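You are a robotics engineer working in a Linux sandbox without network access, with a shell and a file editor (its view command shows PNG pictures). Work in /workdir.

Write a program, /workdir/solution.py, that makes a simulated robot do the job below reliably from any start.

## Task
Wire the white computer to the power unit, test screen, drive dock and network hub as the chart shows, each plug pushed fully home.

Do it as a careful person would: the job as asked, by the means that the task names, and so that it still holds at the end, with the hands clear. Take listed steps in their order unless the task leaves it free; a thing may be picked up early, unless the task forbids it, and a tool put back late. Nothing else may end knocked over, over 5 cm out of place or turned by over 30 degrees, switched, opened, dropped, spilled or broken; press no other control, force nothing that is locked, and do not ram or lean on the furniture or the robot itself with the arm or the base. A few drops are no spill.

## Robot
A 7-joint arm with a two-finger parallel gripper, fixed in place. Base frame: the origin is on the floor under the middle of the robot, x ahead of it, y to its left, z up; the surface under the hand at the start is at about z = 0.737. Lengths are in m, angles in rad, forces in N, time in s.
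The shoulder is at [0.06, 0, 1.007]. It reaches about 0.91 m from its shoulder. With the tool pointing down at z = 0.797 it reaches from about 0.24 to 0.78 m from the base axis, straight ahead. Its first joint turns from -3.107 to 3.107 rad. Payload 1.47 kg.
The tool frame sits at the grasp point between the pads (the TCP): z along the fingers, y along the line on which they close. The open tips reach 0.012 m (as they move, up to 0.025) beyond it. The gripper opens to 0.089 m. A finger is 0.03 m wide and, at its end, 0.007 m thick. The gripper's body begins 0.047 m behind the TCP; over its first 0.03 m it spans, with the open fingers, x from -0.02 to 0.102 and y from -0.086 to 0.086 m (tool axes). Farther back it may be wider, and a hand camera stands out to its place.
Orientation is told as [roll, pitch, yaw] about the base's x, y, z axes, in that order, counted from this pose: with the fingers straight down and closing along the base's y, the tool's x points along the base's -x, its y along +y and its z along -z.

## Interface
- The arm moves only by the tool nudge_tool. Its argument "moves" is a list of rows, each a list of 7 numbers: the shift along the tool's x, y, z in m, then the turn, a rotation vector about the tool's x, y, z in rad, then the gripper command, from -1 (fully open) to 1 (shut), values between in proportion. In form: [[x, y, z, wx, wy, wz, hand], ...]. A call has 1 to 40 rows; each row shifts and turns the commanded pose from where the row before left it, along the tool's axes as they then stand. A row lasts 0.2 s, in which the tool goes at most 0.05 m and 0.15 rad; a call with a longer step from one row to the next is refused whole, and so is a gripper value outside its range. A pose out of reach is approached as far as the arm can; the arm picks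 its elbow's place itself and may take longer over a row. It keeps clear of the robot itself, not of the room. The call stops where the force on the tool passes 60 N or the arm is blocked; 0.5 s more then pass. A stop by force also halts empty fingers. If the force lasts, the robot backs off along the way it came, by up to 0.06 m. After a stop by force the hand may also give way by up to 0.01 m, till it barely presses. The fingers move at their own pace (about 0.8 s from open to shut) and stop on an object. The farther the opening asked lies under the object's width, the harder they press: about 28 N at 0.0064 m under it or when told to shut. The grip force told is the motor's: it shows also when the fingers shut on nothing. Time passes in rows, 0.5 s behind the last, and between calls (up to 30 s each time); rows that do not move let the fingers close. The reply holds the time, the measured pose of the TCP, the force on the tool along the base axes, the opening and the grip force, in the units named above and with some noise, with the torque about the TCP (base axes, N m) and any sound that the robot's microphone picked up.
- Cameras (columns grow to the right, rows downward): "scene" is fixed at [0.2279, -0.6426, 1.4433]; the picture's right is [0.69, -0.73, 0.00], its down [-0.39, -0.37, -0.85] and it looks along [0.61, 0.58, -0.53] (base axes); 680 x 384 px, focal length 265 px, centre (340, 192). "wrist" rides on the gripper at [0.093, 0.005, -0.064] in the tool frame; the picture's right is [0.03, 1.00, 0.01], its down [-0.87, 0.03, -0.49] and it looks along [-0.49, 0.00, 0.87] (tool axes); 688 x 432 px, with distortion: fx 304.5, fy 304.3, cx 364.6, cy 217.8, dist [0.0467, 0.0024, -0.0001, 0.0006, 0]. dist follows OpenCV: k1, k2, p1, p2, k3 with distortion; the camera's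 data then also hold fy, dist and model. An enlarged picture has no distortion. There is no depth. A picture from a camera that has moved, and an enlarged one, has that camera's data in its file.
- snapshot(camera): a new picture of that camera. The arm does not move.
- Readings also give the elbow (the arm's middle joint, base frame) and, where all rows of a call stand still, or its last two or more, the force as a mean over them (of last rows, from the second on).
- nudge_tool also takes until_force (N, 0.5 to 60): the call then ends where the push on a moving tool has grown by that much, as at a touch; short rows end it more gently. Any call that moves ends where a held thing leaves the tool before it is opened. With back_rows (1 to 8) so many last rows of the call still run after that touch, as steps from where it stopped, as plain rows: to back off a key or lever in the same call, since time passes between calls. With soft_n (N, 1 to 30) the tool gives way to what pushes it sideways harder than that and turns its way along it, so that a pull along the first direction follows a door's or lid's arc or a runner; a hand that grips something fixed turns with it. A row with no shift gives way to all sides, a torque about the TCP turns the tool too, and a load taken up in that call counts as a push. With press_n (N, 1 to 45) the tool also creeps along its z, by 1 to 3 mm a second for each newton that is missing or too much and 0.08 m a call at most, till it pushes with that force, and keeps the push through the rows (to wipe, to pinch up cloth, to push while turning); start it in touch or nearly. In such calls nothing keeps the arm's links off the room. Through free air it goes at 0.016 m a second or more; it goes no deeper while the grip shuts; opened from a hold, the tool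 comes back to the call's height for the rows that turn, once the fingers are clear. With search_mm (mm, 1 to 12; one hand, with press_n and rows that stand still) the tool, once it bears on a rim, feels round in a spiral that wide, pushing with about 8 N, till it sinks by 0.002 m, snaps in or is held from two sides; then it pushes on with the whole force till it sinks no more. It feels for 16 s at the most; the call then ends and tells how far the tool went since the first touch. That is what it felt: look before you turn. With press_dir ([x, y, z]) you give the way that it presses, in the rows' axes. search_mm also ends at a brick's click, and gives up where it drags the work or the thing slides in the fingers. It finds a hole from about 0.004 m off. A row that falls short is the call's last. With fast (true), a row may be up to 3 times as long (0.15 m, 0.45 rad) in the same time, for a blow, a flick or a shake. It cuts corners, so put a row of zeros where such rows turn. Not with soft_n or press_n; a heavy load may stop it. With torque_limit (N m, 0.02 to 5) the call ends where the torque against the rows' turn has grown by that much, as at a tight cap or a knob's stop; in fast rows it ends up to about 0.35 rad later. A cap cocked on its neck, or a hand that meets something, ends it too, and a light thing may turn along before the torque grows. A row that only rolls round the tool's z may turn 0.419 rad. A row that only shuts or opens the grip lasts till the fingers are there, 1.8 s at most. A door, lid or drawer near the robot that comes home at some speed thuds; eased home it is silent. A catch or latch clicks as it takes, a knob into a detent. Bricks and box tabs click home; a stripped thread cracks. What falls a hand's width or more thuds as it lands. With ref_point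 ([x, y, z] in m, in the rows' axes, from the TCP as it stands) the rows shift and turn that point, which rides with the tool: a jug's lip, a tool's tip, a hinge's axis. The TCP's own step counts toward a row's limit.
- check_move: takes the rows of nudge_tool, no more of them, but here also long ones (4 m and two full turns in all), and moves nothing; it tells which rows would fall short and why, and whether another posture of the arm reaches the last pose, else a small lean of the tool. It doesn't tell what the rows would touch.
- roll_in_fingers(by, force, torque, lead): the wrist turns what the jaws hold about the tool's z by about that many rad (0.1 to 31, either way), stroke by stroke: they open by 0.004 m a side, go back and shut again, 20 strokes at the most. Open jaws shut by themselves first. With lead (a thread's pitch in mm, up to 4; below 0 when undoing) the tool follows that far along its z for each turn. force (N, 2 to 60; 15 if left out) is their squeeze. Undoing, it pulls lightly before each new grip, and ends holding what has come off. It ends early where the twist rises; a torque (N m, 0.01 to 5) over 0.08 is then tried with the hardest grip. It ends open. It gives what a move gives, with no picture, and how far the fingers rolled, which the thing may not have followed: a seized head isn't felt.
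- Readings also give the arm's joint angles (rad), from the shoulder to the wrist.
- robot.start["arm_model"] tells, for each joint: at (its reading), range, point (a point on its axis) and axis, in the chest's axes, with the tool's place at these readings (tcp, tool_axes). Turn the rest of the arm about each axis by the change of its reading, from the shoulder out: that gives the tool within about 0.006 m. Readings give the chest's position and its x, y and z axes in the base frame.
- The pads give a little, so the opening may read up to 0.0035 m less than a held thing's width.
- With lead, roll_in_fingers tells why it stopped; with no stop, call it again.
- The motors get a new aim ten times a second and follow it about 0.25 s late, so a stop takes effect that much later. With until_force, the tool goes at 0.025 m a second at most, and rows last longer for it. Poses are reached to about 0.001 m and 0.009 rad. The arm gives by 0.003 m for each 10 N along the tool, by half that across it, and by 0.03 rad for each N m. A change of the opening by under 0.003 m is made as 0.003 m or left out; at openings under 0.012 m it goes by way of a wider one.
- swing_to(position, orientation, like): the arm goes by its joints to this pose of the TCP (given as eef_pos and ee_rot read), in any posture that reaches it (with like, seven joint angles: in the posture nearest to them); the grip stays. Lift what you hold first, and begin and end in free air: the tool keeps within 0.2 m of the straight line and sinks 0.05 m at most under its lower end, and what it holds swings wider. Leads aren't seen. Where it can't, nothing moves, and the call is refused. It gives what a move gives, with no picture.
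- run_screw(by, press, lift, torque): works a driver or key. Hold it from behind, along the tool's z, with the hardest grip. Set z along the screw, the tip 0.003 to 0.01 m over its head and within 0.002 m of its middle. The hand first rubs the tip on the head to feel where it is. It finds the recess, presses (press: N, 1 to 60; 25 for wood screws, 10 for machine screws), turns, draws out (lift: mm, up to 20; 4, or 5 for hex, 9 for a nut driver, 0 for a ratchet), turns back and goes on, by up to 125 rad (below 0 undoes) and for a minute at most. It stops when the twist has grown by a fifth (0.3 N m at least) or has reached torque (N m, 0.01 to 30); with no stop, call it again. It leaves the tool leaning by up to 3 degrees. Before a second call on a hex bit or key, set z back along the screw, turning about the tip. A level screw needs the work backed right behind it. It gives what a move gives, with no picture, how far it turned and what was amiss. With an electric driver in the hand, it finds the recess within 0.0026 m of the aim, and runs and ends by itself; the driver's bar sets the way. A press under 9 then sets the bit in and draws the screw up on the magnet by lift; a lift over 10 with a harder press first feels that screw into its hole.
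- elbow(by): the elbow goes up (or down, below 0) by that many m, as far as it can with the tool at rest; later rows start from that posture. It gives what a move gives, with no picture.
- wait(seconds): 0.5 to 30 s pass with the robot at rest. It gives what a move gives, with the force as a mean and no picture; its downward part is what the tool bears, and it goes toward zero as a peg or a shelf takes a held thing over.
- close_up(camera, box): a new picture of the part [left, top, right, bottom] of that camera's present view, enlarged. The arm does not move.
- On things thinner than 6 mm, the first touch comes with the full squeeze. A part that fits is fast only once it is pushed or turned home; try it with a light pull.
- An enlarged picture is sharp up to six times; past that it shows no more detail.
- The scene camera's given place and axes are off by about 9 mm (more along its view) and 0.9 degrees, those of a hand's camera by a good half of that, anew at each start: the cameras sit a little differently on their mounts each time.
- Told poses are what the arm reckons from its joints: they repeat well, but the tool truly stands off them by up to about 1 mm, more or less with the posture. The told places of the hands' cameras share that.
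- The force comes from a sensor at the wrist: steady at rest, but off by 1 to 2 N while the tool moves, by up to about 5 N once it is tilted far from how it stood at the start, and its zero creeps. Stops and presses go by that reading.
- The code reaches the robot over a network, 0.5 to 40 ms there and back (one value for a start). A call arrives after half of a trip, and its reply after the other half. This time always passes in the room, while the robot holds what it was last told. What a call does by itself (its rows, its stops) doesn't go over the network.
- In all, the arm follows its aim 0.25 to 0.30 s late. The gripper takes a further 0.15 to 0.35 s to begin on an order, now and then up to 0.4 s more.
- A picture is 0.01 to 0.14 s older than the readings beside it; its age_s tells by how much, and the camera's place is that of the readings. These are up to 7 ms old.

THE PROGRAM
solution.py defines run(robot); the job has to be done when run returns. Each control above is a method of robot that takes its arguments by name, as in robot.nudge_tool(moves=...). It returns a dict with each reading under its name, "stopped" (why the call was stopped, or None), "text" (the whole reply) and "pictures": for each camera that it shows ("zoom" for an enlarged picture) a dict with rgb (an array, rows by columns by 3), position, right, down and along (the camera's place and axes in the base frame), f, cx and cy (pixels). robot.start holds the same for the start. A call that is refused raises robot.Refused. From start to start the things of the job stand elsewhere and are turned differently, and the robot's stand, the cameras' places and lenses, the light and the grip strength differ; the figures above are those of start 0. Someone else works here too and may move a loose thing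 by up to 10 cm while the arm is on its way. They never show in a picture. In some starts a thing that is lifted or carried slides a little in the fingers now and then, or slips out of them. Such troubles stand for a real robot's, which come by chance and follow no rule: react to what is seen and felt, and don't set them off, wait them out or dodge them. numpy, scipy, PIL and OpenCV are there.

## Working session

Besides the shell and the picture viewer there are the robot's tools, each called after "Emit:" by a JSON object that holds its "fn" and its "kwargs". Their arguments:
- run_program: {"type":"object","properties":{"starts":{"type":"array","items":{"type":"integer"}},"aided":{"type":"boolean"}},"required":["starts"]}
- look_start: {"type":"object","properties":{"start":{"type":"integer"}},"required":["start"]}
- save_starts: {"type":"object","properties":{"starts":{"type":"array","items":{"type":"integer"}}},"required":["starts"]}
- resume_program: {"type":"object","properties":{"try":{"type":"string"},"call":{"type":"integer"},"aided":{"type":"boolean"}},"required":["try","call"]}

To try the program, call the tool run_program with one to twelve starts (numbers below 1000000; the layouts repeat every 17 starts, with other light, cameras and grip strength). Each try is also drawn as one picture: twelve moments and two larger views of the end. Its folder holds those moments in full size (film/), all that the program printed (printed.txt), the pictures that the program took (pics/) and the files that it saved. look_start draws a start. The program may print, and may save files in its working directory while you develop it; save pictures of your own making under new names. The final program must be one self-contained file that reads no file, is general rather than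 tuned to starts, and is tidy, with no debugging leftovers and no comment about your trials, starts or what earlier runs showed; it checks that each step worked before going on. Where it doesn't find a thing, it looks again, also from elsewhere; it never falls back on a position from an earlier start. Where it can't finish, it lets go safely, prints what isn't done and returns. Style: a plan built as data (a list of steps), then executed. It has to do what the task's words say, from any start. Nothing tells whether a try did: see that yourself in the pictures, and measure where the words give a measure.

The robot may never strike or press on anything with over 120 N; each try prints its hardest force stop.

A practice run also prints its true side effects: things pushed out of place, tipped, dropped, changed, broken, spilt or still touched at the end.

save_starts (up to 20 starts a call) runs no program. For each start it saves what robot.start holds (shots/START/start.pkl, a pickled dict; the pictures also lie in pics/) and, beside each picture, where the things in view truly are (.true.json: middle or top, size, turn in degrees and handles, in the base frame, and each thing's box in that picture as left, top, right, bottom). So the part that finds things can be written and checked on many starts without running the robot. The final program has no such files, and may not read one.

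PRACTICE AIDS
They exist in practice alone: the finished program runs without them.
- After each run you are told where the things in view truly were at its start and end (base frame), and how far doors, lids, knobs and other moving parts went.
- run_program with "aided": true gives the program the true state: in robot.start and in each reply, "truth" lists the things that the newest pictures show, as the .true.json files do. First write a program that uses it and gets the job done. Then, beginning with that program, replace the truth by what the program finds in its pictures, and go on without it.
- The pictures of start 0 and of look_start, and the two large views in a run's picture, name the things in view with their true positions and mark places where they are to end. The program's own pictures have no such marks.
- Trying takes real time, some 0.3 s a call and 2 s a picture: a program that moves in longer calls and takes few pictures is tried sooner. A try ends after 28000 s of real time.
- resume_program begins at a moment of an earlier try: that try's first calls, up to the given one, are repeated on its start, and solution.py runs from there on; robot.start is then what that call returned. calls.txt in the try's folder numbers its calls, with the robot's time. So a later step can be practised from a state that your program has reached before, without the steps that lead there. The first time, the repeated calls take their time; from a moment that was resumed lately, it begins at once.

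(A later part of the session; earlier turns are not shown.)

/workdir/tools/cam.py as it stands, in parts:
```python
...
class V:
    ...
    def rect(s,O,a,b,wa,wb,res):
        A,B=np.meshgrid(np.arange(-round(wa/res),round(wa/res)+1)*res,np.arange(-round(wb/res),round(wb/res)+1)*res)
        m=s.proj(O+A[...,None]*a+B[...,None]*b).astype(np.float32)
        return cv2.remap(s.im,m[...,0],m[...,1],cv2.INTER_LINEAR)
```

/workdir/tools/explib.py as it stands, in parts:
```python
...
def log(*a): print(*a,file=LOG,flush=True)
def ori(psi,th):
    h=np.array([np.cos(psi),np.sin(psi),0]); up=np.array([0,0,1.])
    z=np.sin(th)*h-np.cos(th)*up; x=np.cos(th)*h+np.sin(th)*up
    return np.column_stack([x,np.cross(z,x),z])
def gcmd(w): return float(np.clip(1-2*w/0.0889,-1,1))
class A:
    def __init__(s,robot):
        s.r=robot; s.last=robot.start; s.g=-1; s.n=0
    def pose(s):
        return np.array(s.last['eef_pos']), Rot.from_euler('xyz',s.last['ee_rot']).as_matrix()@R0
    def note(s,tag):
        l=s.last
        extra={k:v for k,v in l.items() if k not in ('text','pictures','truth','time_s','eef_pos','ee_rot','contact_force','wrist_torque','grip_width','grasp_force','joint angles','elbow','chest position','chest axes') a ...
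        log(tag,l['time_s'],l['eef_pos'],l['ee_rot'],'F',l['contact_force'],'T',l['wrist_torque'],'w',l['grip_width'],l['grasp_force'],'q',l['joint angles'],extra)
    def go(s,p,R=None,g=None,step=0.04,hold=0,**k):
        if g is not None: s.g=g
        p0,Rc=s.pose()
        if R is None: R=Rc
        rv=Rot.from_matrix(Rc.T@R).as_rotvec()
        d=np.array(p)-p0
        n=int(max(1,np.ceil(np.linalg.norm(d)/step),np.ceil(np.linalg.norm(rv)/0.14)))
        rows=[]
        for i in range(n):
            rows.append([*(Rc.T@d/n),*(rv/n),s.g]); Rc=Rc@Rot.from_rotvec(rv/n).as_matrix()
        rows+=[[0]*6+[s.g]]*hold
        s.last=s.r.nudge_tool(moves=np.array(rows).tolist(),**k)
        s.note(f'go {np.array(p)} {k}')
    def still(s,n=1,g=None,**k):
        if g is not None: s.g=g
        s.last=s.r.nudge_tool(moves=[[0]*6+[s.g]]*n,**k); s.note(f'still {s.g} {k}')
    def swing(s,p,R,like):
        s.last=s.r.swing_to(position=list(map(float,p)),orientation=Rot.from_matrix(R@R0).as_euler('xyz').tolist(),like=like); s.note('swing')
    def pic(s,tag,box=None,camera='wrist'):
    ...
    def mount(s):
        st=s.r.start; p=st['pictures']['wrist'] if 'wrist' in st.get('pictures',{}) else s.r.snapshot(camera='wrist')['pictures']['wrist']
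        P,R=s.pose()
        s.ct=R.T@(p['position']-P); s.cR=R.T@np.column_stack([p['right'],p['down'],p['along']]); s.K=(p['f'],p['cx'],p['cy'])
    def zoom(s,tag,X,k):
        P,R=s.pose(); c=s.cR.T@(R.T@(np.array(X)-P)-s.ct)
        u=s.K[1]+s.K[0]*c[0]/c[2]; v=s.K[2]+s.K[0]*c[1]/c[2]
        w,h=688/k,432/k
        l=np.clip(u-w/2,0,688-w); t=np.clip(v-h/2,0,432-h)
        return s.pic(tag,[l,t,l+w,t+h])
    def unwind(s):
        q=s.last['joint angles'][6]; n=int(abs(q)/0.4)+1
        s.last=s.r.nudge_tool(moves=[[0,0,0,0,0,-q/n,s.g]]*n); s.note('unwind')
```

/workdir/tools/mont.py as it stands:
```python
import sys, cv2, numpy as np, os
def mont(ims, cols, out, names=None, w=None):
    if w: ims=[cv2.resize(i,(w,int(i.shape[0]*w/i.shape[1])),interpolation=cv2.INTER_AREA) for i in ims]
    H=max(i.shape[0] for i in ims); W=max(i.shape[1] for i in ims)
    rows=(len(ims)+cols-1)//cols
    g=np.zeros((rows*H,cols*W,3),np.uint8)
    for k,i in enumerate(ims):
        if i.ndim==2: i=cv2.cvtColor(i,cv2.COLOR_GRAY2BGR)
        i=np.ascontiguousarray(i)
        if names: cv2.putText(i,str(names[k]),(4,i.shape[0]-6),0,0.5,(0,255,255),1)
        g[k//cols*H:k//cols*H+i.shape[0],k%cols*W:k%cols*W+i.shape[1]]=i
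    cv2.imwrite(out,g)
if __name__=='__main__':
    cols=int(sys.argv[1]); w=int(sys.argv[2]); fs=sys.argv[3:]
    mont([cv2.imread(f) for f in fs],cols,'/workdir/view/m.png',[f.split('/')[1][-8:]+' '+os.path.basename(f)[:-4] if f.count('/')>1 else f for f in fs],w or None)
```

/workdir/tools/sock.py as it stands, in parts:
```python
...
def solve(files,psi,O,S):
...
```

View /workdir/view/m.png

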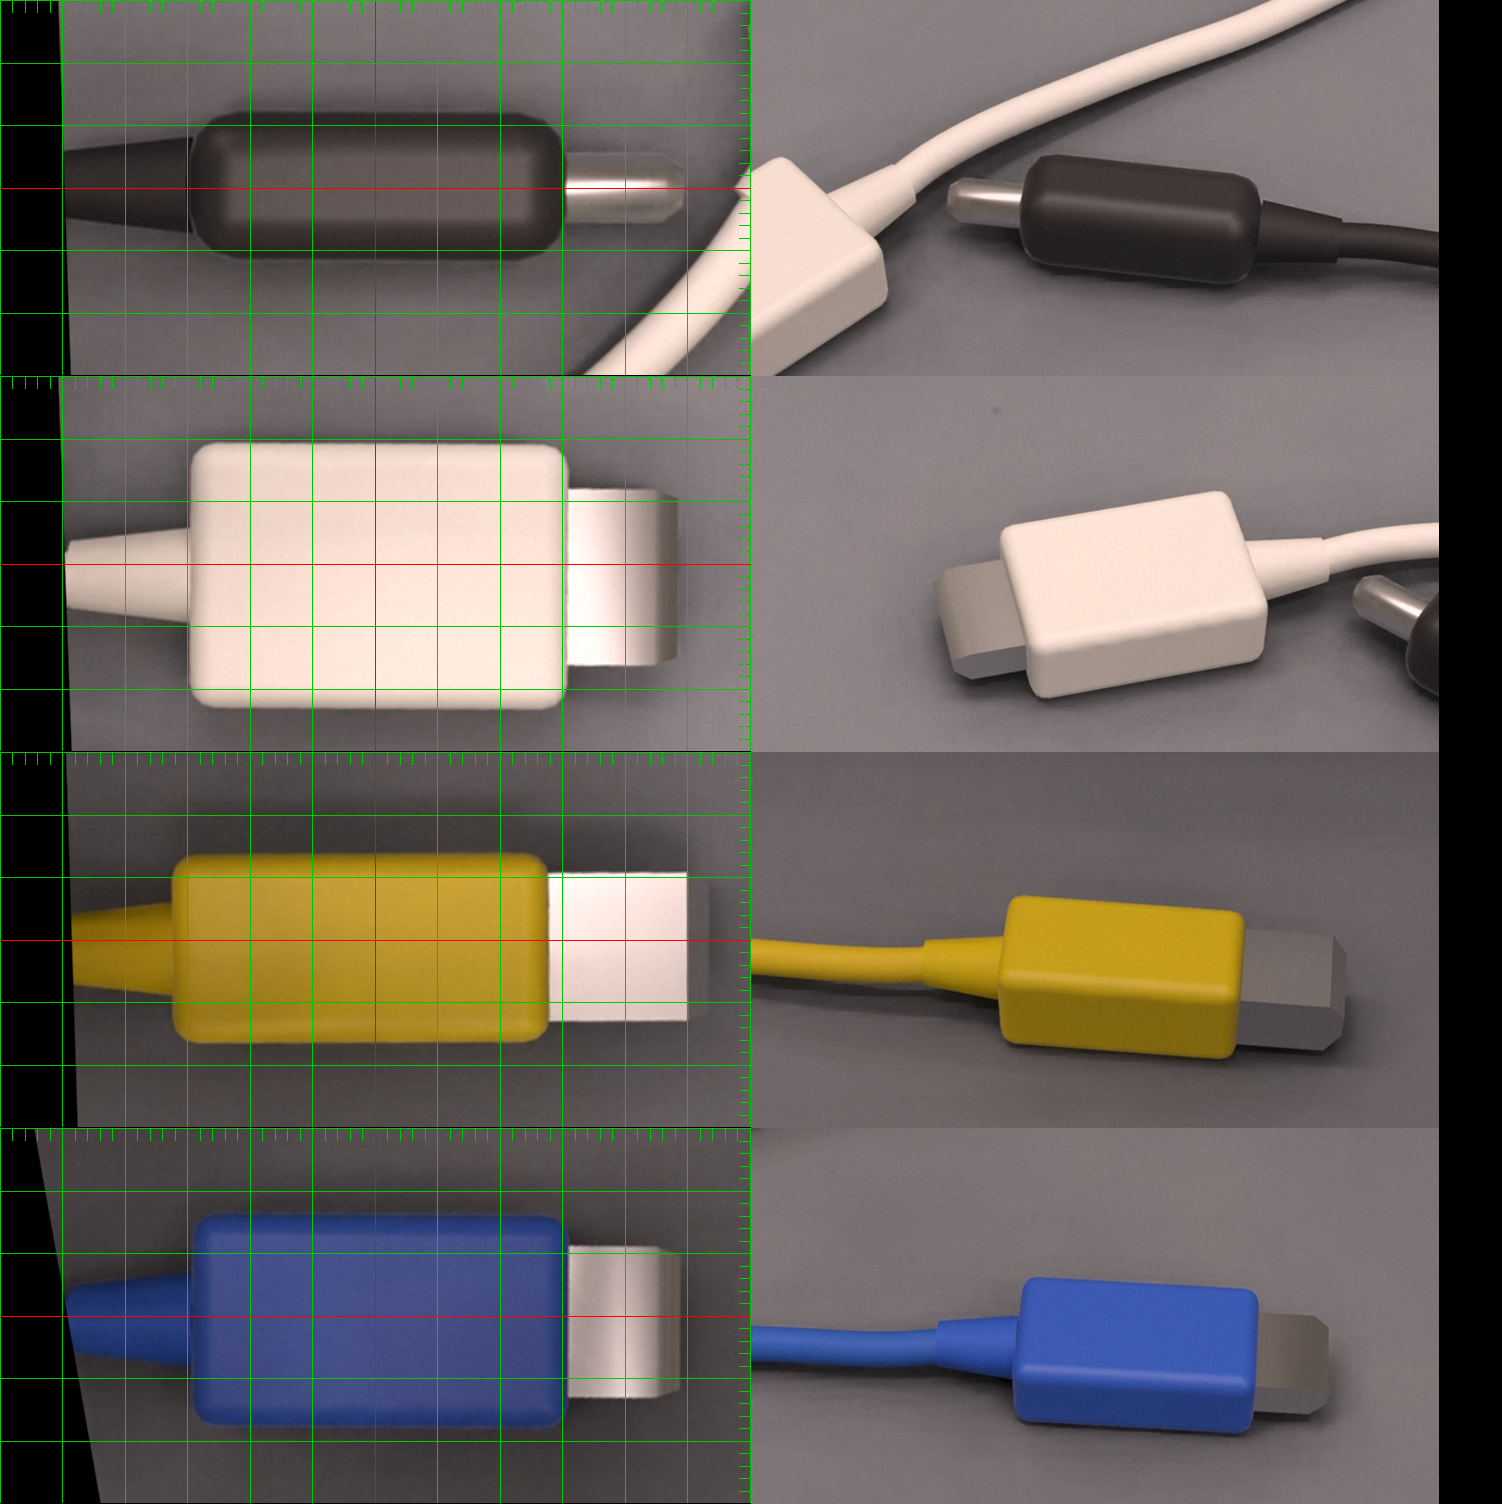

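```bash
cd /workdir && cat >> tools/explib.py <<'E'
class Kin:
    def __init__(s,st):
        m=st['arm_model']; c=np.array(st['chest position'])
        s.at=np.array(m['at']); s.lim=np.array(m['range']); s.pt=np.array(m['point'])+c; s.ax=np.array(m['axis']); s.ax/=np.linalg.norm(s.ax,axis=1)[:,None]
        s.tcp=np.array(m['tcp'])+c; s.R=Rot.from_matrix(np.array(m['tool_axes']).T).as_matrix()
    def fk(s,q):
        Rs=Rot.from_rotvec(s.ax*(q-s.at)[:,None]).as_matrix(); R=np.eye(3); t=np.zeros(3); A=[];P=[]
        for i in range(7):
            A.append(R@s.ax[i]); P.append(R@s.pt[i]+t); R=R@Rs[i]; t=P[-1]-R@s.pt[i]
        p=R@s.tcp+t; A=np.array(A)
        return p,R@s.R,np.vstack([np.cross(A,p-np.array(P)).T,A.T])
    def ik(s,p,R,q,w=np.array([1,1,0.02,1,1,1,1])):
        q=np.array(q,float)
        for i in range(80):
            a,B,J=s.fk(q); e=np.r_[p-a,Rot.from_matrix(R@B.T).as_rotvec()]
            if abs(e).max()<1e-4: return q
            d=w*(J.T@np.linalg.solve((J*w)@J.T+1e-4*np.eye(6),e)); q=np.clip(q+d*min(1,0.3/abs(d).max()),s.lim[:,0]+.1,s.lim[:,1]-.1)
    def nominal(s,p,R):
        z=R[:,2]; az=np.arctan2(p[1]-0.25*z[1],p[0]-0.06-0.25*z[0]); side=np.sign(np.cos(az)*z[1]-np.sin(az)*z[0])
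        return s.ik(p,R,[az,0.4,0,1.9,side*1.2,0.8,-side*1.5])
E
cat tools/explib.py > solution.py; cat >> solution.py <<'E'
def run(robot):
    a=A(robot); a.mount(); K=Kin(robot.start); up=np.array([0,0,1.])
    O=np.array([0.68247,0.14553,0.7732]); psi=-0.1975; H=np.array([np.cos(psi),np.sin(psi),0]); L=np.cross(up,H); zt=0.7375
    a.unwind(); th=0.7
    for n,c,yaw,w,t,tip,u,dz in (('blue',[0.562,0.239,0.742],23,0.017,0.010,0.009,-0.0457,0),('yellow',[0.569,-0.096,0.7435],165,0.015,0.013,0.013,-0.305,0),('black',[0.589,0.364,0.743],-45,0.012,0.012,0.0095,0.092,0.001),('white',[0.61,0.409,0.7425],4,0.021,0.011,0.009,0.2,-0.001)):
        ps=np.radians(yaw+90); h=np.array([np.cos(ps),np.sin(ps),0]); c=np.array(c)+h*(0.01-tip)/2; c[2]=zt+t/2
        R=ori(ps,th); C=c+h*(0.015-0.003-0.03*np.cos(th)); C[2]=zt+0.001
        G=C-R@[-0.015,0,0.025]
        a.go(a.pose()[0]*[1,1,0]+0.9*up,g=gcmd(w+0.014))
        q=K.nominal(G+0.08*up,R); log('nominal',q)
        a.swing(G+0.08*up,R,q.tolist())
        a.go(G+0.015*up,R,hold=2); a.go(G,R,step=0.004,hold=2)
        a.zoom(n+'_pre',c,3)
        a.still(g=1); a.still(2)
        P,Rg=a.pose(); tipT=Rg.T@(c+h*(0.015+tip)-P); tipT[1]=0; cT=Rg.T@(c-P)
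        a.zoom(n+'_grip',c,3)
        a.go(P+0.04*up,step=0.01)
        S=O+u*L+dz*up; R=ori(psi,th)
        a.go(S-0.04*H-R@tipT,R,step=0.02,hold=2)
        a.go(S-0.004*H-R@tipT,R,step=0.01,hold=2)
        a.go(S-0.004*H-R@tipT,R,step=0.01,hold=2)
        P,Rg=a.pose(); r=a.zoom(n+'_front',P+Rg@cT,3); r=a.pic(n+'_w'); log('expect',P+Rg@cT,[x for x in r['truth'] if x['name']==n+' plug'])
        for k in range(20):
            d=R.T@H*0.001
            a.last=robot.nudge_tool(moves=[[*d,0,0,0,1],[0]*6+[1],[0]*6+[1]])
            P,Rg=a.pose(); M=np.array([H,L,up]); F=M@a.last['mean force']
            log('  ',(M@(P+Rg@tipT-S)*1000).round(1),F.round(1),a.last['grip_width'],[x for x in a.last['text'].split('\n') if 'sound' in x or 'click' in x or 'heard' in x],a.last['stopped'])
            if F[0]<-35: break
        a.zoom(n+'_in',P+Rg@cT,3)
        a.still(g=gcmd(w+0.008)); a.go(P+0.03*up-0.02*H,step=0.01); a.go(P+0.04*up-0.05*H,hold=2)
        a.zoom(n+'_done',S,4); r=a.pic(n+'_w'); log('socket',S-0.015*H,[x for x in r['truth'] if x['name']==n+' plug'])
E
```

```text
(no output)
```

Emit:
{"fn": "run_program", "kwargs": {"starts": [0], "aided": true}}

```text
start 0: the program ran to its end; ended at 188 s after 161 calls; force stops 0; side effects: none; picture: runs/009_start0/film.png
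truly, at the start (base frame, m): black lead middle [0.476, 0.214, 0.74]; black plug middle [0.589, 0.364, 0.743], turned -45.0 degrees; black plug middle [0.443, 0.024, 0.743], turned -175.0 degrees; yellow lead middle [0.597, 0.097, 0.74]; yellow plug middle [0.649, 0.278, 0.744], turned -32.0 degrees; yellow plug middle [0.569, -0.096, 0.743], turned 165.0 degrees; white lead middle [0.621, 0.245, 0.74]; white plug middle [0.61, 0.409, 0.742], turned 4.0 degrees; white plug middle [0.634, 0.081, 0.742], turned -175.0 degrees; blue lead middle [0.577, 0.085, 0.74]; blue plug middle [0.562, 0.239, 0.742], turned 23.0 degrees; blue plug middle [0.511, -0.046, 0.742], turned 127.0 degrees
truly, at the end (base frame, m): black lead middle [0.522, 0.189, 0.748]; black plug middle [0.682, 0.24, 0.773], turned -102.0 degrees; black plug middle [0.442, 0.025, 0.743], turned 179.0 degrees; yellow lead middle [0.55, 0.004, 0.749]; yellow plug middle [0.62, 0.174, 0.744], turned -37.0 degrees; yellow plug middle [0.604, -0.148, 0.773], turned -105.0 degrees; white lead middle [0.614, 0.262, 0.751]; white plug middle [0.707, 0.345, 0.773], turned -101.0 degrees; white plug middle [0.619, 0.108, 0.743], turned -159.0 degrees; blue lead middle [0.544, 0.04, 0.751]; blue plug middle [0.658, 0.104, 0.773], turned -101.0 degrees; blue plug middle [0.485, -0.102, 0.742], turned 164.0 degrees; contact cleaner can middle [0.885, 0.315, 0.825], turned 4.0 degrees; scrap tray middle [0.821, 0.71, 0.749], turned -149.0 degrees
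```

```bash
cd /workdir; D=$(ls -d runs/* | tail -1); grep -v "^go\|^still" $D/log.txt | cut -c1-220 | sed 's/\[\] None//'; python3 tools/mont.py 4 390 $D/v*_{grip,front,in,done}.png
```

```text
unwind 2.2 [0.4682, 0.2561, 1.1114] [0.0, -0.002, -2.583] F [-0.3, -0.3, 0.5] T [0.04, -0.06, -0.01] w 0.0889 0.1 q [0.457, 0.028, 0.105, 1.595, -0.003, 1.522, 0.003] {"joints allow a turn about the tool's z of": [2.967,
nominal [ 0.1708  0.5484  0.0017  1.7323  0.7475  1.1725 -2.2119]
swing 7.3 [0.5674, 0.2251, 0.8469] [-0.002, 0.7, -1.171] F [-0.1, -0.4, 0.0] T [0.09, -0.01, -0.05] w 0.0313 0.1 q [0.162, 0.548, 0.012, 1.733, 0.742, 1.171, -2.208] {}
expect [0.6461 0.1072 0.7734] [{'name': 'blue plug', 'centre': [0.646, 0.107, 0.773], 'size': [0.017, 0.01, 0.049], 'yaw': -101.0, 'tilt': 90, 'foot_top_z': [0.768, 0.778]}, {'name': 'blue plug', 'centre': [0.486, -0.104
   [-3.3 -0.4 -0.1] [-0.1  0.6 -0.9] 0.0169 
   [-1.6  0.  -0.3] [-0.2  0.5 -0.8] 0.0169 
   [-1.6 -0.1 -0.3] [-0.3  0.5 -1. ] 0.0169 
   [-0.4 -1.1  0. ] [-0.5  0.8 -0.9] 0.0169 
   [ 0.4 -0.7 -0.1] [-0.9  0.3 -1.8] 0.0169 
   [ 0.8 -0.5 -0.1] [-2.8 -0.  -1. ] 0.0169 
   [ 1.1 -0.4 -0.3] [-4.2  0.1 -0.4] 0.0169 
   [ 1.4 -0.4 -0.3] [-4.9  0.  -0.2] 0.0169 
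   [ 2.1 -0.3 -0.2] [-6.8 -0.1  0.6] 0.0169 
   [ 2.2 -0.2 -0.3] [-8.3 -0.2  1. ] 0.0169 
   [ 2.9 -0.3 -0.4] [-8.6  0.5  1. ] 0.0169 
   [ 3.  -0.2 -0.3] [-10.1   0.4   1.4] 0.0169 
   [ 3.6 -0.2 -0.1] [-10.7  -0.2   0.3] 0.0169 
   [ 3.6 -0.1 -0.1] [-12.9  -0.5   2.3] 0.0169 
   [ 3.6 -0.1 -0.1] [-13.2  -0.2   1.2] 0.0169 
   [ 3.8 -0.2 -0.2] [-15.7  -0.7   2.3] 0.0169 
   [ 3.8 -0.2 -0.2] [-15.8  -0.7   2. ] 0.0169 
   [ 6.7  0.  -0. ] [-14.5  -0.3   1.3] 0.0169 
   [ 8.8  0.1 -0.1] [-11.1   0.5   0.1] 0.0169 ['heard: snap'] None
   [ 8.9  0.  -0. ] [-13.3   0.5   1.1] 0.0169 
socket [0.6588 0.1037 0.7732] [{'name': 'blue plug', 'centre': [0.658, 0.104, 0.773], 'size': [0.017, 0.01, 0.049], 'yaw': -101.0, 'tilt': 90, 'foot_top_z': [0.768, 0.778]}, {'name': 'blue plug', 'centre': [0.485, -0.102
nominal [ 0.1053  0.4969 -0.0019  1.8042 -0.6932  1.2248  2.3088]
swing 55.6 [0.5733, -0.0798, 0.8475] [0.002, 0.697, 1.307] F [-0.5, 0.1, -1.0] T [-0.17, -0.04, 0.05] w 0.0288 0.1 q [0.113, 0.496, -0.014, 1.805, -0.684, 1.22, 2.302] {}
expect [ 0.5903 -0.1539  0.7728] [{'name': 'yellow plug', 'centre': [0.592, -0.148, 0.772], 'size': [0.015, 0.013, 0.053], 'yaw': -103.0, 'tilt': 91, 'foot_top_z': [0.766, 0.779]}]
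   [-3.1  0.1  0.1] [-0.1  0.7 -1. ] 0.0151 
   [-2.3  0.1 -0. ] [ 0.1  0.4 -0.8] 0.0151 
   [-0.8  0.2 -0.1] [-0.2  0.4 -0.8] 0.0151 
   [-0.3  0.3 -0. ] [-0.1  0.6 -1. ] 0.0151 
   [ 1.1 -0.1  0.1] [ 0.1  0.4 -0.8] 0.0151 
   [1.8 0.3 0.2] [-0.2  0.7 -1. ] 0.0151 
   [ 2.1  0.5 -0.1] [-1.5  1.7 -1.2] 0.0151 
   [ 3.5  1.1 -0. ] [-2.8  2.5 -1. ] 0.0148 
   [ 3.5  1.  -0. ] [-2.8  2.4 -0.9] 0.0148 
   [ 3.9  1.1 -0.1] [-4.7  2.2 -0.5] 0.0148 
   [4.5 1.3 0. ] [-5.9  2.3 -0.1] 0.0148 
   [4.6 1.2 0. ] [-6.6  2.3  0.2] 0.0148 
   [ 5.   1.1 -0.1] [-7.7  2.7  0.7] 0.0148 
   [ 5.6  1.  -0.4] [-8.4  2.   1.1] 0.0148 
   [ 5.7  1.  -0.4] [-8.7  2.   0.2] 0.0148 
   [ 8.   0.9 -0.2] [-7.2  1.3 -0.1] 0.0148 
   [ 8.   0.8 -0.3] [-9.7  1.6  2. ] 0.0148 
   [ 8.4  0.8 -0.2] [-11.2   1.4   1.2] 0.0148 
   [ 8.8  0.6 -0. ] [-11.8   1.3   1.4] 0.0148 
   [8.9 0.6 0. ] [-13.2   1.7   2. ] 0.0148 
socket [ 0.6079 -0.1506  0.7732] [{'name': 'yellow plug', 'centre': [0.604, -0.149, 0.773], 'size': [0.015, 0.013, 0.053], 'yaw': -102.0, 'tilt': 90, 'foot_top_z': [0.766, 0.779]}]
nominal [ 0.6959  0.4603  0.0008  1.9783  1.4824  0.0571 -1.5505]
swing 102.5 [0.5783, 0.3535, 0.8471] [-0.002, 0.702, -2.356] F [0.0, 0.2, -0.4] T [0.06, 0.0, 0.0] w 0.0259 0.1 q [0.661, 0.461, 0.04, 1.977, 1.475, 0.044, -1.552] {}
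expect [0.6723 0.2409 0.7747] [{'name': 'black plug', 'centre': [0.672, 0.241, 0.775], 'size': [0.012, 0.012, 0.05], 'yaw': -102.0, 'tilt': 91, 'foot_top_z': [0.768, 0.781]}, {'name': 'black plug', 'centre': [0.442, 0.02
   [-2.6 -0.5  0.6] [-0.1  0.4 -1. ] 0.0119 
   [-2.5 -0.5  0.7] [-0.1  0.4 -0.9] 0.0119 
   [-1.3 -0.   0.7] [-0.1  0.5 -1.1] 0.0119 
   [ 0.3 -0.   0.9] [-0.3  0.4 -0.9] 0.0119 
   [ 0.6 -0.3  0.7] [-1.5  1.  -0.9] 0.0119 
   [ 0.8 -0.   0.6] [-2.9  0.4 -0.8] 0.0119 
   [ 1.  -0.1  0.3] [-4.5  0.7 -0.6] 0.0119 
   [ 1.1 -0.1  0.4] [-5.6  0.2 -1.2] 0.0119 
   [ 1.4 -0.1  0.2] [-7.1  0.2 -0.8] 0.0119 
   [ 2.2  0.1 -0.6] [-8.1 -0.5 -1.1] 0.0119 
   [ 2.2  0.1 -0.6] [-8.1 -0.6 -1.2] 0.0119 
   [ 3.2  0.3 -0.9] [-8.5 -0.3 -2.3] 0.0119 
   [ 3.4  0.3 -0.9] [-10.5  -1.   -1.1] 0.0119 
   [ 3.7  0.3 -1. ] [-11.9  -0.8  -0.6] 0.0119 
   [ 3.9 -0.  -1. ] [-13.4  -1.5   0.1] 0.0119 
   [ 4.2 -0.  -0.9] [-14.8  -1.4   0.4] 0.0119 
   [ 4.2 -0.  -0.9] [-15.2  -1.5   0.5] 0.0119 
   [ 4.8  0.3 -0.9] [-17.1  -2.2   1.3] 0.0119 
   [ 4.7  0.4 -1. ] [-18.1  -2.6   1.6] 0.0119 
   [ 5.2  0.2 -0.9] [-19.9  -3.2   2.2] 0.0119 
socket [0.6858 0.2387 0.7742] [{'name': 'black plug', 'centre': [0.682, 0.24, 0.773], 'size': [0.012, 0.012, 0.05], 'yaw': -102.0, 'tilt': 89, 'foot_top_z': [0.767, 0.779]}, {'name': 'black plug', 'centre': [0.442, 0.025
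nominal [ 0.463   0.6946  0.0002  1.5446  0.9259  0.8395 -1.7999]
swing 146.5 [0.6114, 0.3937, 0.8469] [-0.002, 0.7, -1.504] F [0.5, -0.1, 0.3] T [0.03, 0.06, 0.03] w 0.0349 0.1 q [0.438, 0.695, 0.033, 1.546, 0.902, 0.827, -1.787] {}
expect [0.6941 0.3474 0.7719] [{'name': 'white plug', 'centre': [0.693, 0.348, 0.771], 'size': [0.021, 0.011, 0.049], 'yaw': -102.0, 'tilt': 90, 'foot_top_z': [0.766, 0.777]}, {'name': 'white plug', 'centre': [0.619, 0.1
   [-3.5 -0.4  0.7] [-0.1  0.3 -1.1] 0.0209 
   [-2.  -0.1  0.8] [-0.3  0.2 -0.9] 0.0209 
   [-0.7  0.2  0.7] [-0.5  0.2 -1. ] 0.0209 
   [-0.7  0.2  0.8] [-0.6  0.1 -1. ] 0.0209 
   [ 0.7 -0.   0.9] [-1.  -0.5 -0.1] 0.0209 
   [1.5 0.8 1.3] [-2.3 -0.6  1.5] 0.0209 
   [1.4 0.7 1.3] [-2.   1.   0.5] 0.0209 
   [2.2 0.7 1. ] [-4.6  0.4  1.5] 0.0209 
   [2.2 0.6 1. ] [-5.8  0.1  1. ] 0.0209 
   [2.5 0.5 1.1] [-6.6  0.5  1.1] 0.0209 
   [2.8 0.4 1. ] [-8.7 -1.2  1.6] 0.0209 
   [2.8 0.5 1. ] [-11.   -1.6   2.2] 0.0209 
   [4.2 0.4 1.2] [-11.8  -2.3   1.9] 0.0209 
   [4.3 0.4 1.2] [-14.4  -3.1   2.8] 0.0209 
   [4.3 0.4 1.1] [-14.5  -3.2   2.7] 0.0209 
   [4.4 0.5 1.2] [-17.4  -4.2   3.7] 0.0209 
   [7.  0.5 1. ] [-15.2  -2.8   2.6] 0.0209 
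   [9.6 0.4 0.9] [-11.6  -2.    1.9] 0.0209 ['heard: snap'] None
   [9.5 0.4 0.9] [-14.7  -3.3   2.9] 0.0209 
   [9.5 0.4 0.9] [-14.8  -3.4   2.9] 0.0209 
socket [0.707  0.3446 0.7722] [{'name': 'white plug', 'centre': [0.707, 0.345, 0.773], 'size': [0.021, 0.011, 0.049], 'yaw': -101.0, 'tilt': 90, 'foot_top_z': [0.767, 0.779]}, {'name': 'white plug', 'centre': [0.619, 0.1
```

View /workdir/view/m.png

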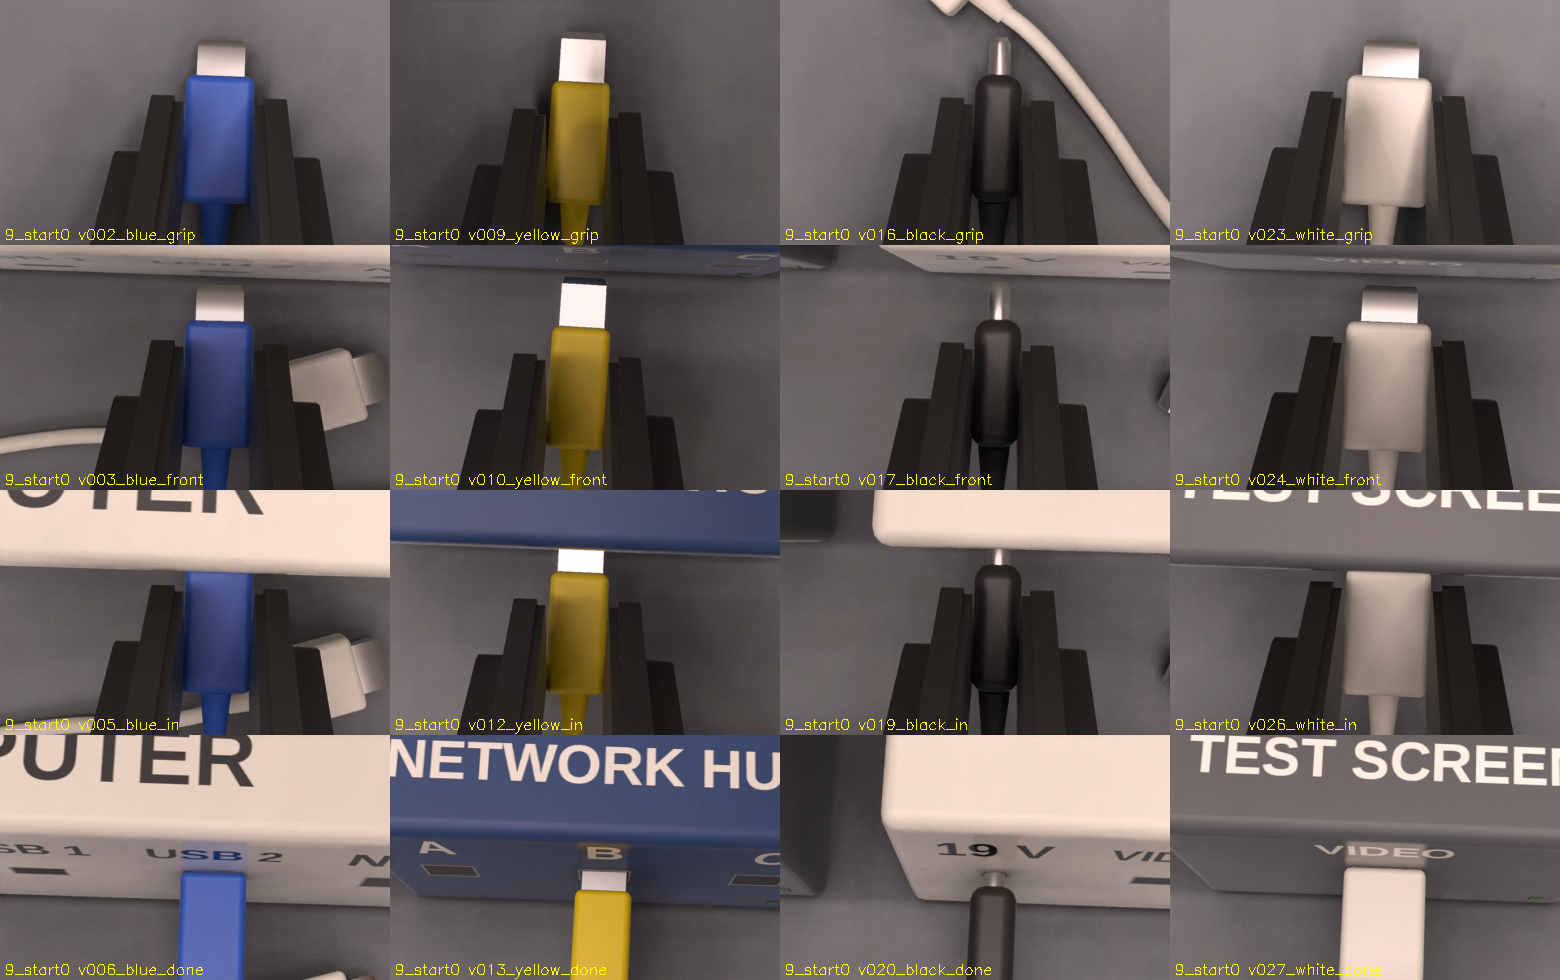

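```bash
cd /workdir; grep "^go\|^still" runs/009_start0/log.txt | sed -n 14,24p | sed "s/\"joints allow a turn about the tool's z of\": \[[^]]*\]//; s/ q \[[^]]*\]//" | cut -c1-250
```

```text
go [ 0.5734 -0.0795  0.7823] {} 56.9 [0.5731, -0.0795, 0.7821] [-0.002, 0.705, 1.313] F [-0.1, 0.4, -0.9] T [-0.2, 0.0, 0.02] w 0.0288 0.1 {'mean force': [0.18, 0.19, -1.5], }
go [ 0.5734 -0.0795  0.7673] {} 58.7 [0.5748, -0.0784, 0.7732] [-0.049, 0.685, 1.276] F [-9.5, 1.4, 12.2] T [-0.04, -1.19, 0.27] w 0.0284 0.0 {'mean force': [-9.76, 1.31, 12.48], }
still 1 {} 60.1 [0.5801, -0.0782, 0.7755] [-0.042, 0.686, 1.283] F [1.1, 0.3, 11.8] T [0.0, -0.79, 0.06] w 0.0151 27.5 {'mean force': [-3.27, 0.63, 11.91], }
still 1 {} 61.0 [0.5801, -0.0782, 0.7755] [-0.042, 0.686, 1.283] F [0.9, 0.2, 12.0] T [0.01, -0.81, 0.08] w 0.0151 27.9 {'mean force': [1.01, 0.31, 11.74], }
go [ 0.5801 -0.0782  0.8155] {} 62.6 [0.5754, -0.0792, 0.8075] [0.003, 0.701, 1.309] F [-0.4, 0.0, -0.9] T [-0.14, -0.03, 0.03] w 0.0148 27.7 {}
go [ 0.5373 -0.1365  0.8038] {} 65.9 [0.5373, -0.1367, 0.8038] [-0.005, 0.701, 2.938] F [0.1, 0.7, -1.0] T [-0.09, -0.05, -0.08] w 0.0151 27.8 {'mean force': [0.03, 0.88, -0.83], }
go [ 0.5726 -0.1435  0.8038] {} 67.7 [0.573, -0.1433, 0.8039] [-0.002, 0.702, 2.946] F [0.1, 0.2, -1.0] T [-0.03, -0.06, -0.01] w 0.0151 27.8 {'mean force': [0.26, 0.2, -0.76], }
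go [ 0.5726 -0.1435  0.8038] {} 68.8 [0.573, -0.1433, 0.8038] [-0.002, 0.702, 2.946] F [-0.1, 0.2, -0.9] T [-0.02, -0.06, -0.01] w 0.0151 28.2 {'mean force': [0.01, 0.2, -0.92], }
still 0.4825646794150732 {} 93.8 [0.5859, -0.146, 0.8048] [-0.005, 0.684, 2.946] F [-0.1, 0.5, -0.5] T [-0.06, -0.04, -0.03] w 0.0227 0.0 {'mean force': [-0.28, 0.68, -0.8], }
go [ 0.5662 -0.142   0.8346] {} 95.2 [0.5716, -0.1424, 0.834] [0.007, 0.696, 2.946] F [-0.3, 0.6, -1.1] T [-0.08, -0.13, -0.05] w 0.023 0.2 {}
go [ 0.5368 -0.1361  0.8446] {} 96.3 [0.5372, -0.1368, 0.845] [0.009, 0.696, 2.946] F [-0.3, 0.7, -1.2] T [-0.09, -0.14, -0.05] w 0.023 0.1 {'mean force': [-0.68, 0.82, -0.72], }
```

```bash
cd /workdir
cd /tmp; cat > /tmp/f.py <<'E'
import sys,re,ast; sys.path.insert(0,'/workdir/tools')
from explib import *
K=Kin(pickle.load(open('/workdir/shots/0/start.pkl','rb')))
segs=[]
for r in ('006_start0','007_start0','008_start0','009_start0','007_start17'):
    prev=None
    for l in open(f'/workdir/runs/{r}/log.txt'):
        m=re.search(r' q (\[[^]]*\])',l)
        if not m: continue
        q=np.array(ast.literal_eval(m.group(1)))
        if l.startswith('go') and prev is not None and abs(q-prev).max()>0.5 and abs(q).max()<3 and abs(prev).max()<3: segs.append((prev,q))
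        prev=q
def follow(q0,q1,w):
    p0,R0_,_=K.fk(q0); p1,R1,_=K.fk(q1); rv=Rot.from_matrix(R0_.T@R1).as_rotvec(); q=q0.copy()
    n=int(max(np.linalg.norm(p1-p0)/0.02,np.linalg.norm(rv)/0.07))+1
    for i in range(1,n+1):
        p=p0+(p1-p0)*i/n; R=R0_@Rot.from_rotvec(rv*i/n).as_matrix()
        for it in range(3):
            a,B,J=K.fk(q); e=np.r_[p-a,Rot.from_matrix(R@B.T).as_rotvec()]
            q=q+w*(J.T@np.linalg.solve((J*w)@J.T+1e-5*np.eye(6),e))
    return q
np.set_printoptions(precision=2)
print(np.array([abs(follow(a,b,np.ones(7))-b).max() for a,b in segs]))
E
python3 /tmp/f.py
```

```text
[0.01 0.07 0.03 0.46 0.02 0.05 0.24 0.03 0.09 0.01 0.03 0.1  0.02 1.86 0.03 0.02 0.01 0.24 0.01 0.02 0.02 0.07 0.01 0.32 3.53 3.53]
```

```bash
cd /workdir; cat > /tmp/g.py <<'E'
import sys,glob; sys.path.insert(0,'tools')
from cam import *
cal=np.array([-0.00269, -0.00438, -0.00438, -0.00351, -0.00445, -0.00362]); up=np.array([0,0,1.])
O=np.array([0.68247,0.14553,0.7372]); psi=-0.1975; H=np.array([np.cos(psi),np.sin(psi),0]); L=np.cross(up,H)
def grid(im,x0,y0,st=40):
    for x in range(x0%st,im.shape[1],st): cv2.line(im,(x,0),(x,im.shape[0] if (x-x0)%200==0 else 8),(0,0,255) if x==x0 else (0,200,0),1)
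    for y in range(y0%st,im.shape[0],st):
        for x in range(0,im.shape[1],20): cv2.line(im,(x,y),(x+3,y),(0,0,255) if y==y0 else (0,200,0),1)
    return im
out=[]
for f in ('runs/002_start0/pics/002_wrist.png','runs/006_start0/v001_over.png'):
    v=V(f,cal); out.append(grid(v.rect(O+0.04*up,-L,-up,0.39,0.05,0.0005),780,180))
out.append(grid(v.rect(O+0.07*up+0.05*H,-L,-H,0.39,0.07,0.0005),780,240))
v=V('shots/0/pics/000_wrist.png',cal)
out.append(grid(v.rect(O+0.07*up+0.05*H,-L,-H,0.39,0.07,0.0005),780,240))
a=grid(v.rect(O-0.17*H,-L,-H,0.78,0.22,0.001),780,50,50); out.append(a)
cv2.imwrite('view/m.png',np.vstack(out))
def ray(v,uv):
    d=v.d; K=np.array([[d['f'],0,d['cx']],[0,d.get('fy',d['f']),d['cy']],[0,0,1]])
    x,y=cv2.undistortPoints(np.array([[[687-uv[0],431-uv[1]]]],float),K,np.array(d.get('dist',[0]*5),float)).ravel(); r=v.R@[x,y,1]; return v.p,r/np.linalg.norm(r)
def tri(rs):
    A=sum(np.eye(3)-np.outer(d,d) for o,d in rs); b=sum((np.eye(3)-np.outer(d,d))@o for o,d in rs); return np.array([H,L,up])@(np.linalg.solve(A,b)-O)
v2=V('runs/002_start0/pics/002_wrist.png',cal)
print('screen',tri([ray(v,(246,53)),ray(v2,(201,141))]),tri([ray(v,(325,65)),ray(v2,(278,156))]))
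print('drive',tri([ray(v,(514,127)),ray(v2,(521,245))]),tri([ray(v,(562,134)),ray(v2,(609,265))]))
print('chart black corner',tri([ray(v,(379,92)),ray(v2,(356,211))]),'blue',tri([ray(v,(560,99)),ray(v2,(598,231))]),'usb',tri([ray(v,(593,46)),ray(v2,(618,172))]),'19V',tri([ray(v,(397,19)),ray(v2,(374,134))]),'vid',tri([ray(v,(440,25)),ray(v2,(420,142))]))
E
python3 /tmp/g.py
```

```text
screen [0.0808 0.2591 0.1432] [0.0845 0.1359 0.1432]
drive [ 0.046  -0.1464  0.1206] [ 0.049  -0.2103  0.1191]
chart black corner [0.1822 0.0489 0.0325] blue [ 0.159  -0.2388  0.0937] usb [ 0.2079 -0.2481  0.15  ] 19V [0.2179 0.0447 0.15  ] vid [ 0.2187 -0.0249  0.1487]
```

View /workdir/view/m.png

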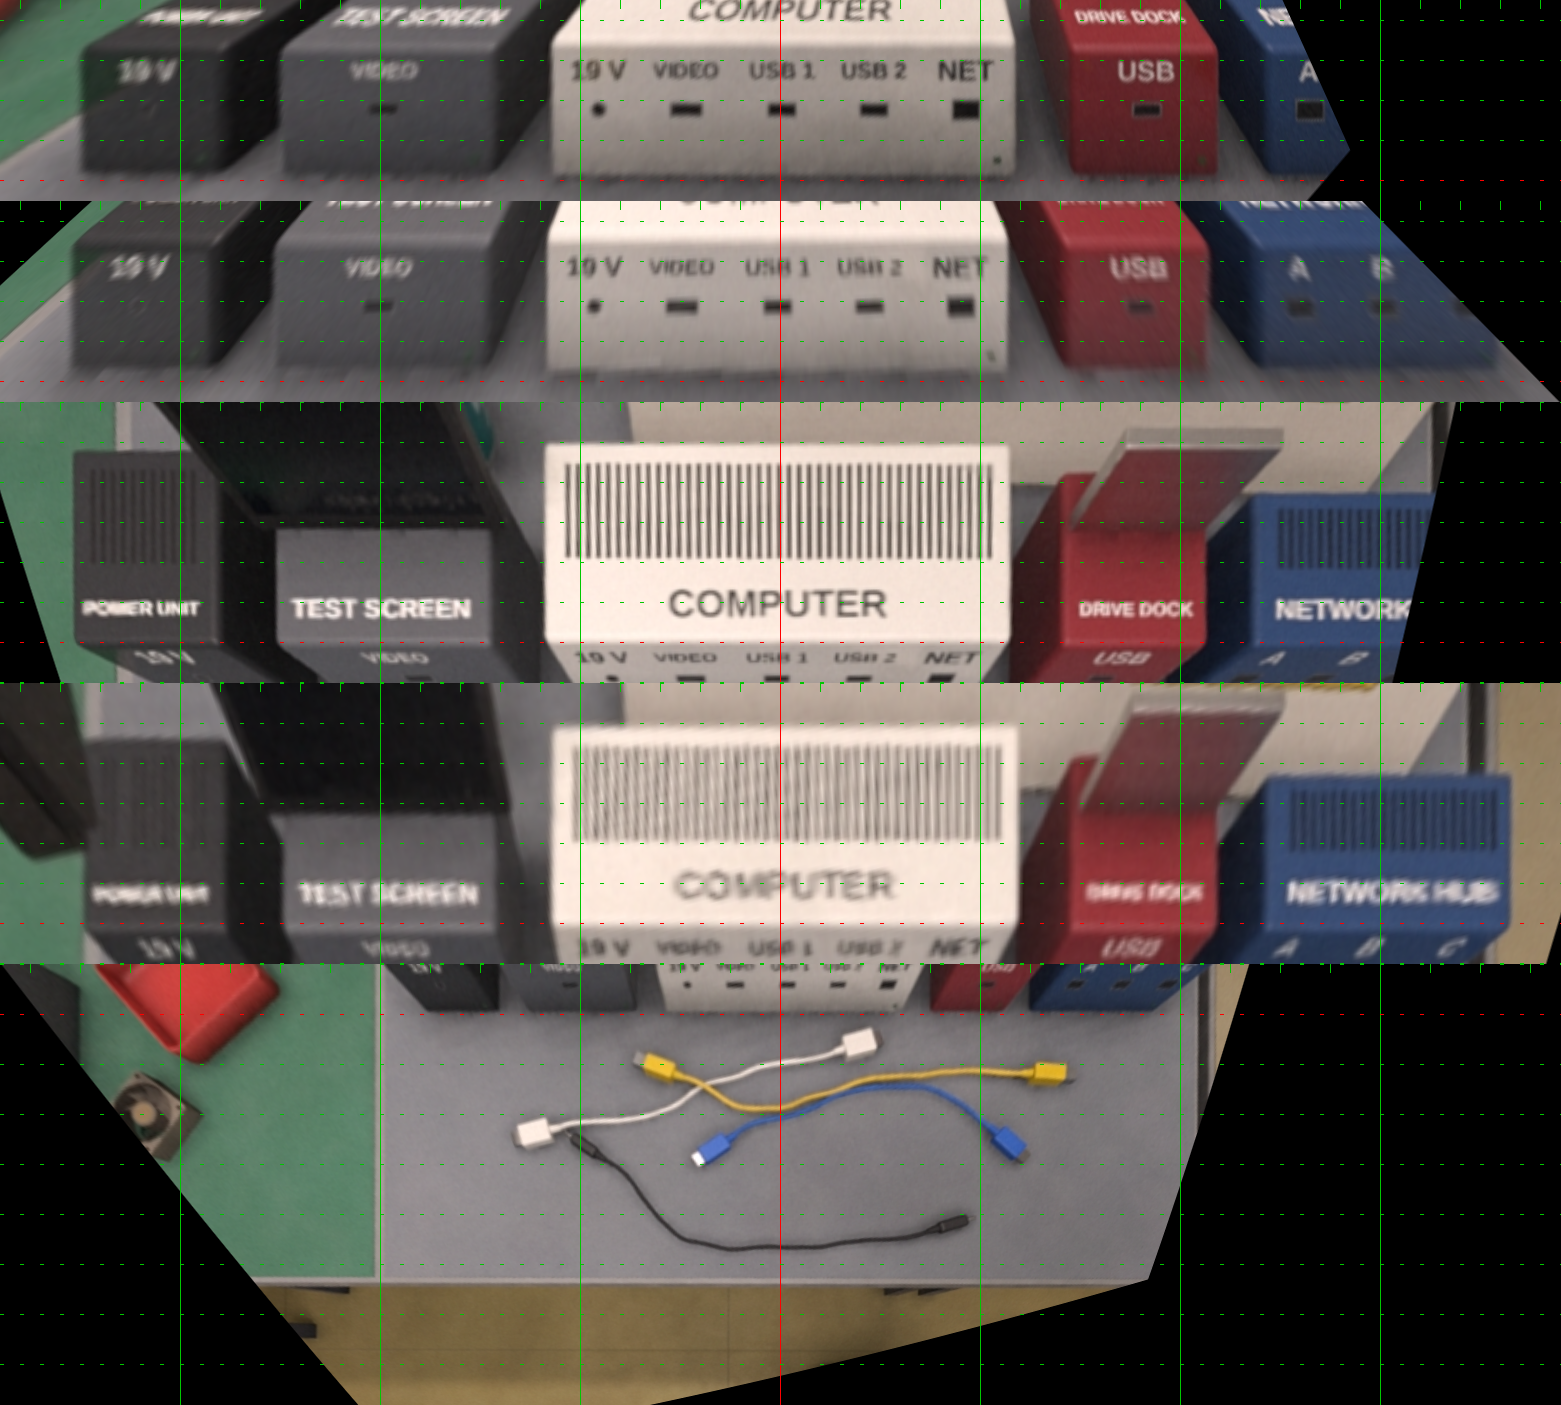

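```bash
cd /workdir
python3 - <<'E'
s=open('tools/explib.py').read()
s=s.replace("        p0,Rc=s.pose()\n","        p0,Rc=s.cmd or s.pose()\n").replace("s.g=-1; s.n=0","s.g=-1; s.n=0; s.cmd=None")
s=s.replace("        s.note(f'go {np.array(p)} {k}')","        s.note(f'go {np.array(p)} {k}'); s.cmd=None if s.last['stopped'] else (np.array(p),R)")
s=s.replace("s.note('swing')","s.note('swing'); s.cmd=None").replace("s.note('unwind')","s.note('unwind'); s.cmd=None").replace("'chest axes')","'chest axes',\"joints allow a turn about the tool's z of\")")
open('tools/explib.py','w').write(s)
E
cat tools/explib.py > solution.py; cat >> solution.py <<'E'
def run(robot):
    a=A(robot); a.mount(); K=Kin(robot.start); up=np.array([0,0,1.])
    O=np.array([0.68247,0.14553,0.7375]); psi=-0.1975; H=np.array([np.cos(psi),np.sin(psi),0]); L=np.cross(up,H); zt=0.7375
    W=lambda h,l,z:O+h*H+l*L+z*up
    a.unwind(); th=0.7
    def survey():
        a.go(a.pose()[0]*[1,1,0]+0.9*up)
        a.go(W(-0.2,0,0.4),ori(psi,0.4)); a.swing(W(-0.2,0,0.4),ori(psi,0.4),[0.4,0,0,1.5,0,1.2,0]); return a.pic('survey')
    survey()
    for rows in ([[0,0,0.1,0,0,0,-1]],[[0,0,0.1,0,0,0,-1],[0.6,0,0,0,0,0,-1],[-0.6,0,0,0,0,0,-1]],[[0,0,0,0,0,3,-1],[0,0,0,0,0,1,-1]]):
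        t=time.time(); log(robot.check_move(moves=rows),time.time()-t)
    R=ori(psi-1.47,0.3); off=R@[-0.015,0,0.025]
    a.go(W(-0.108,0.16,0.04)-off,R,g=gcmd(0.018),hold=3); a.go(W(-0.108,0.16,0.0005)-off,R,step=0.008,hold=2); a.still(g=1); a.pic('cord')
    a.go(W(-0.108,0.16,0.015)-off,R,step=0.008); a.go(W(-0.18,0.27,0.015)-off,R,step=0.02,until_force=8); a.pic('cord')
    a.go(W(-0.18,0.27,0.004)-off,R); a.still(g=gcmd(0.018))
    r=survey()
    def take(t):
        ps=np.radians(t['yaw']+90); h=np.array([np.cos(ps),np.sin(ps),0]); c=np.array(t['centre']); c[2]=zt+0.005
        ends=np.array([x for x in r['truth'] if x['name']=='blue lead'][0]['corners']); e=ends[np.argmin(np.linalg.norm(ends-c,axis=1))]
        if (c-e)@h<0: ps+=np.pi; h=-h
        log('take',t,e)
        R=ori(ps,th); C=c+h*(0.015-0.003-0.03*np.cos(th)); C[2]=zt+0.001
        G=C-R@[-0.015,0,0.025]
        a.go(G+0.08*up,ori(ps,0.2),g=gcmd(0.031))
        a.go(G+0.015*up,R,hold=2); a.go(G,R,step=0.004,hold=2); a.still(g=1); a.pic('grip')
        P,Rg=a.pose(); tipT=Rg.T@(c+h*0.024-P); tipT[1]=0
        a.go(P+0.05*up,step=0.01)
        return tipT
    take([t for t in r['truth'] if t['name']=='blue plug'][1])
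    a.go(W(-0.17,-0.3,0.2),ori(psi-1.57,th),step=0.02); a.go(W(-0.17,-0.3,0.38),ori(psi-1.57,th),step=0.02,hold=15)
    a.pic('hang',[150,140,350,290],'scene')
    a.go(W(-0.17,-0.22,0.25),step=0.01); a.pic('hang',[150,140,350,290],'scene')
    a.go(W(-0.19,-0.04,0.10),step=0.01); a.pic('hang',[150,140,350,290],'scene')
    a.go(W(-0.19,-0.04,0.06),ori(psi-1.57,1.0),step=0.01); a.still(g=gcmd(0.04))
    r=survey(); log([t for t in r['truth'] if 'blue' in t['name']])
    tipT=take(min([t for t in r['truth'] if t['name']=='blue plug'],key=lambda t:t['centre'][1]))
    S=W(0,-0.182,0.0357); R=ori(psi,th)
    a.go(S-0.04*H-R@tipT,R,step=0.02,hold=2); a.go(S-0.004*H-R@tipT,R,step=0.01,hold=2); a.pic('front')
    for k in range(1,12):
        a.go(S+0.003*k*H-R@tipT,R,step=0.002,hold=2); P,Rg=a.pose(); M=np.array([H,L,up]); F=M@a.last['mean force']
        log('  ',(M@(P+Rg@tipT-S)*1000).round(1),F.round(1),a.last.get('heard'))
        if F[0]<-48: break
    a.pic('in'); a.go(P,R); a.still(g=gcmd(0.026)); survey()
E
```

```text
(no output)
```

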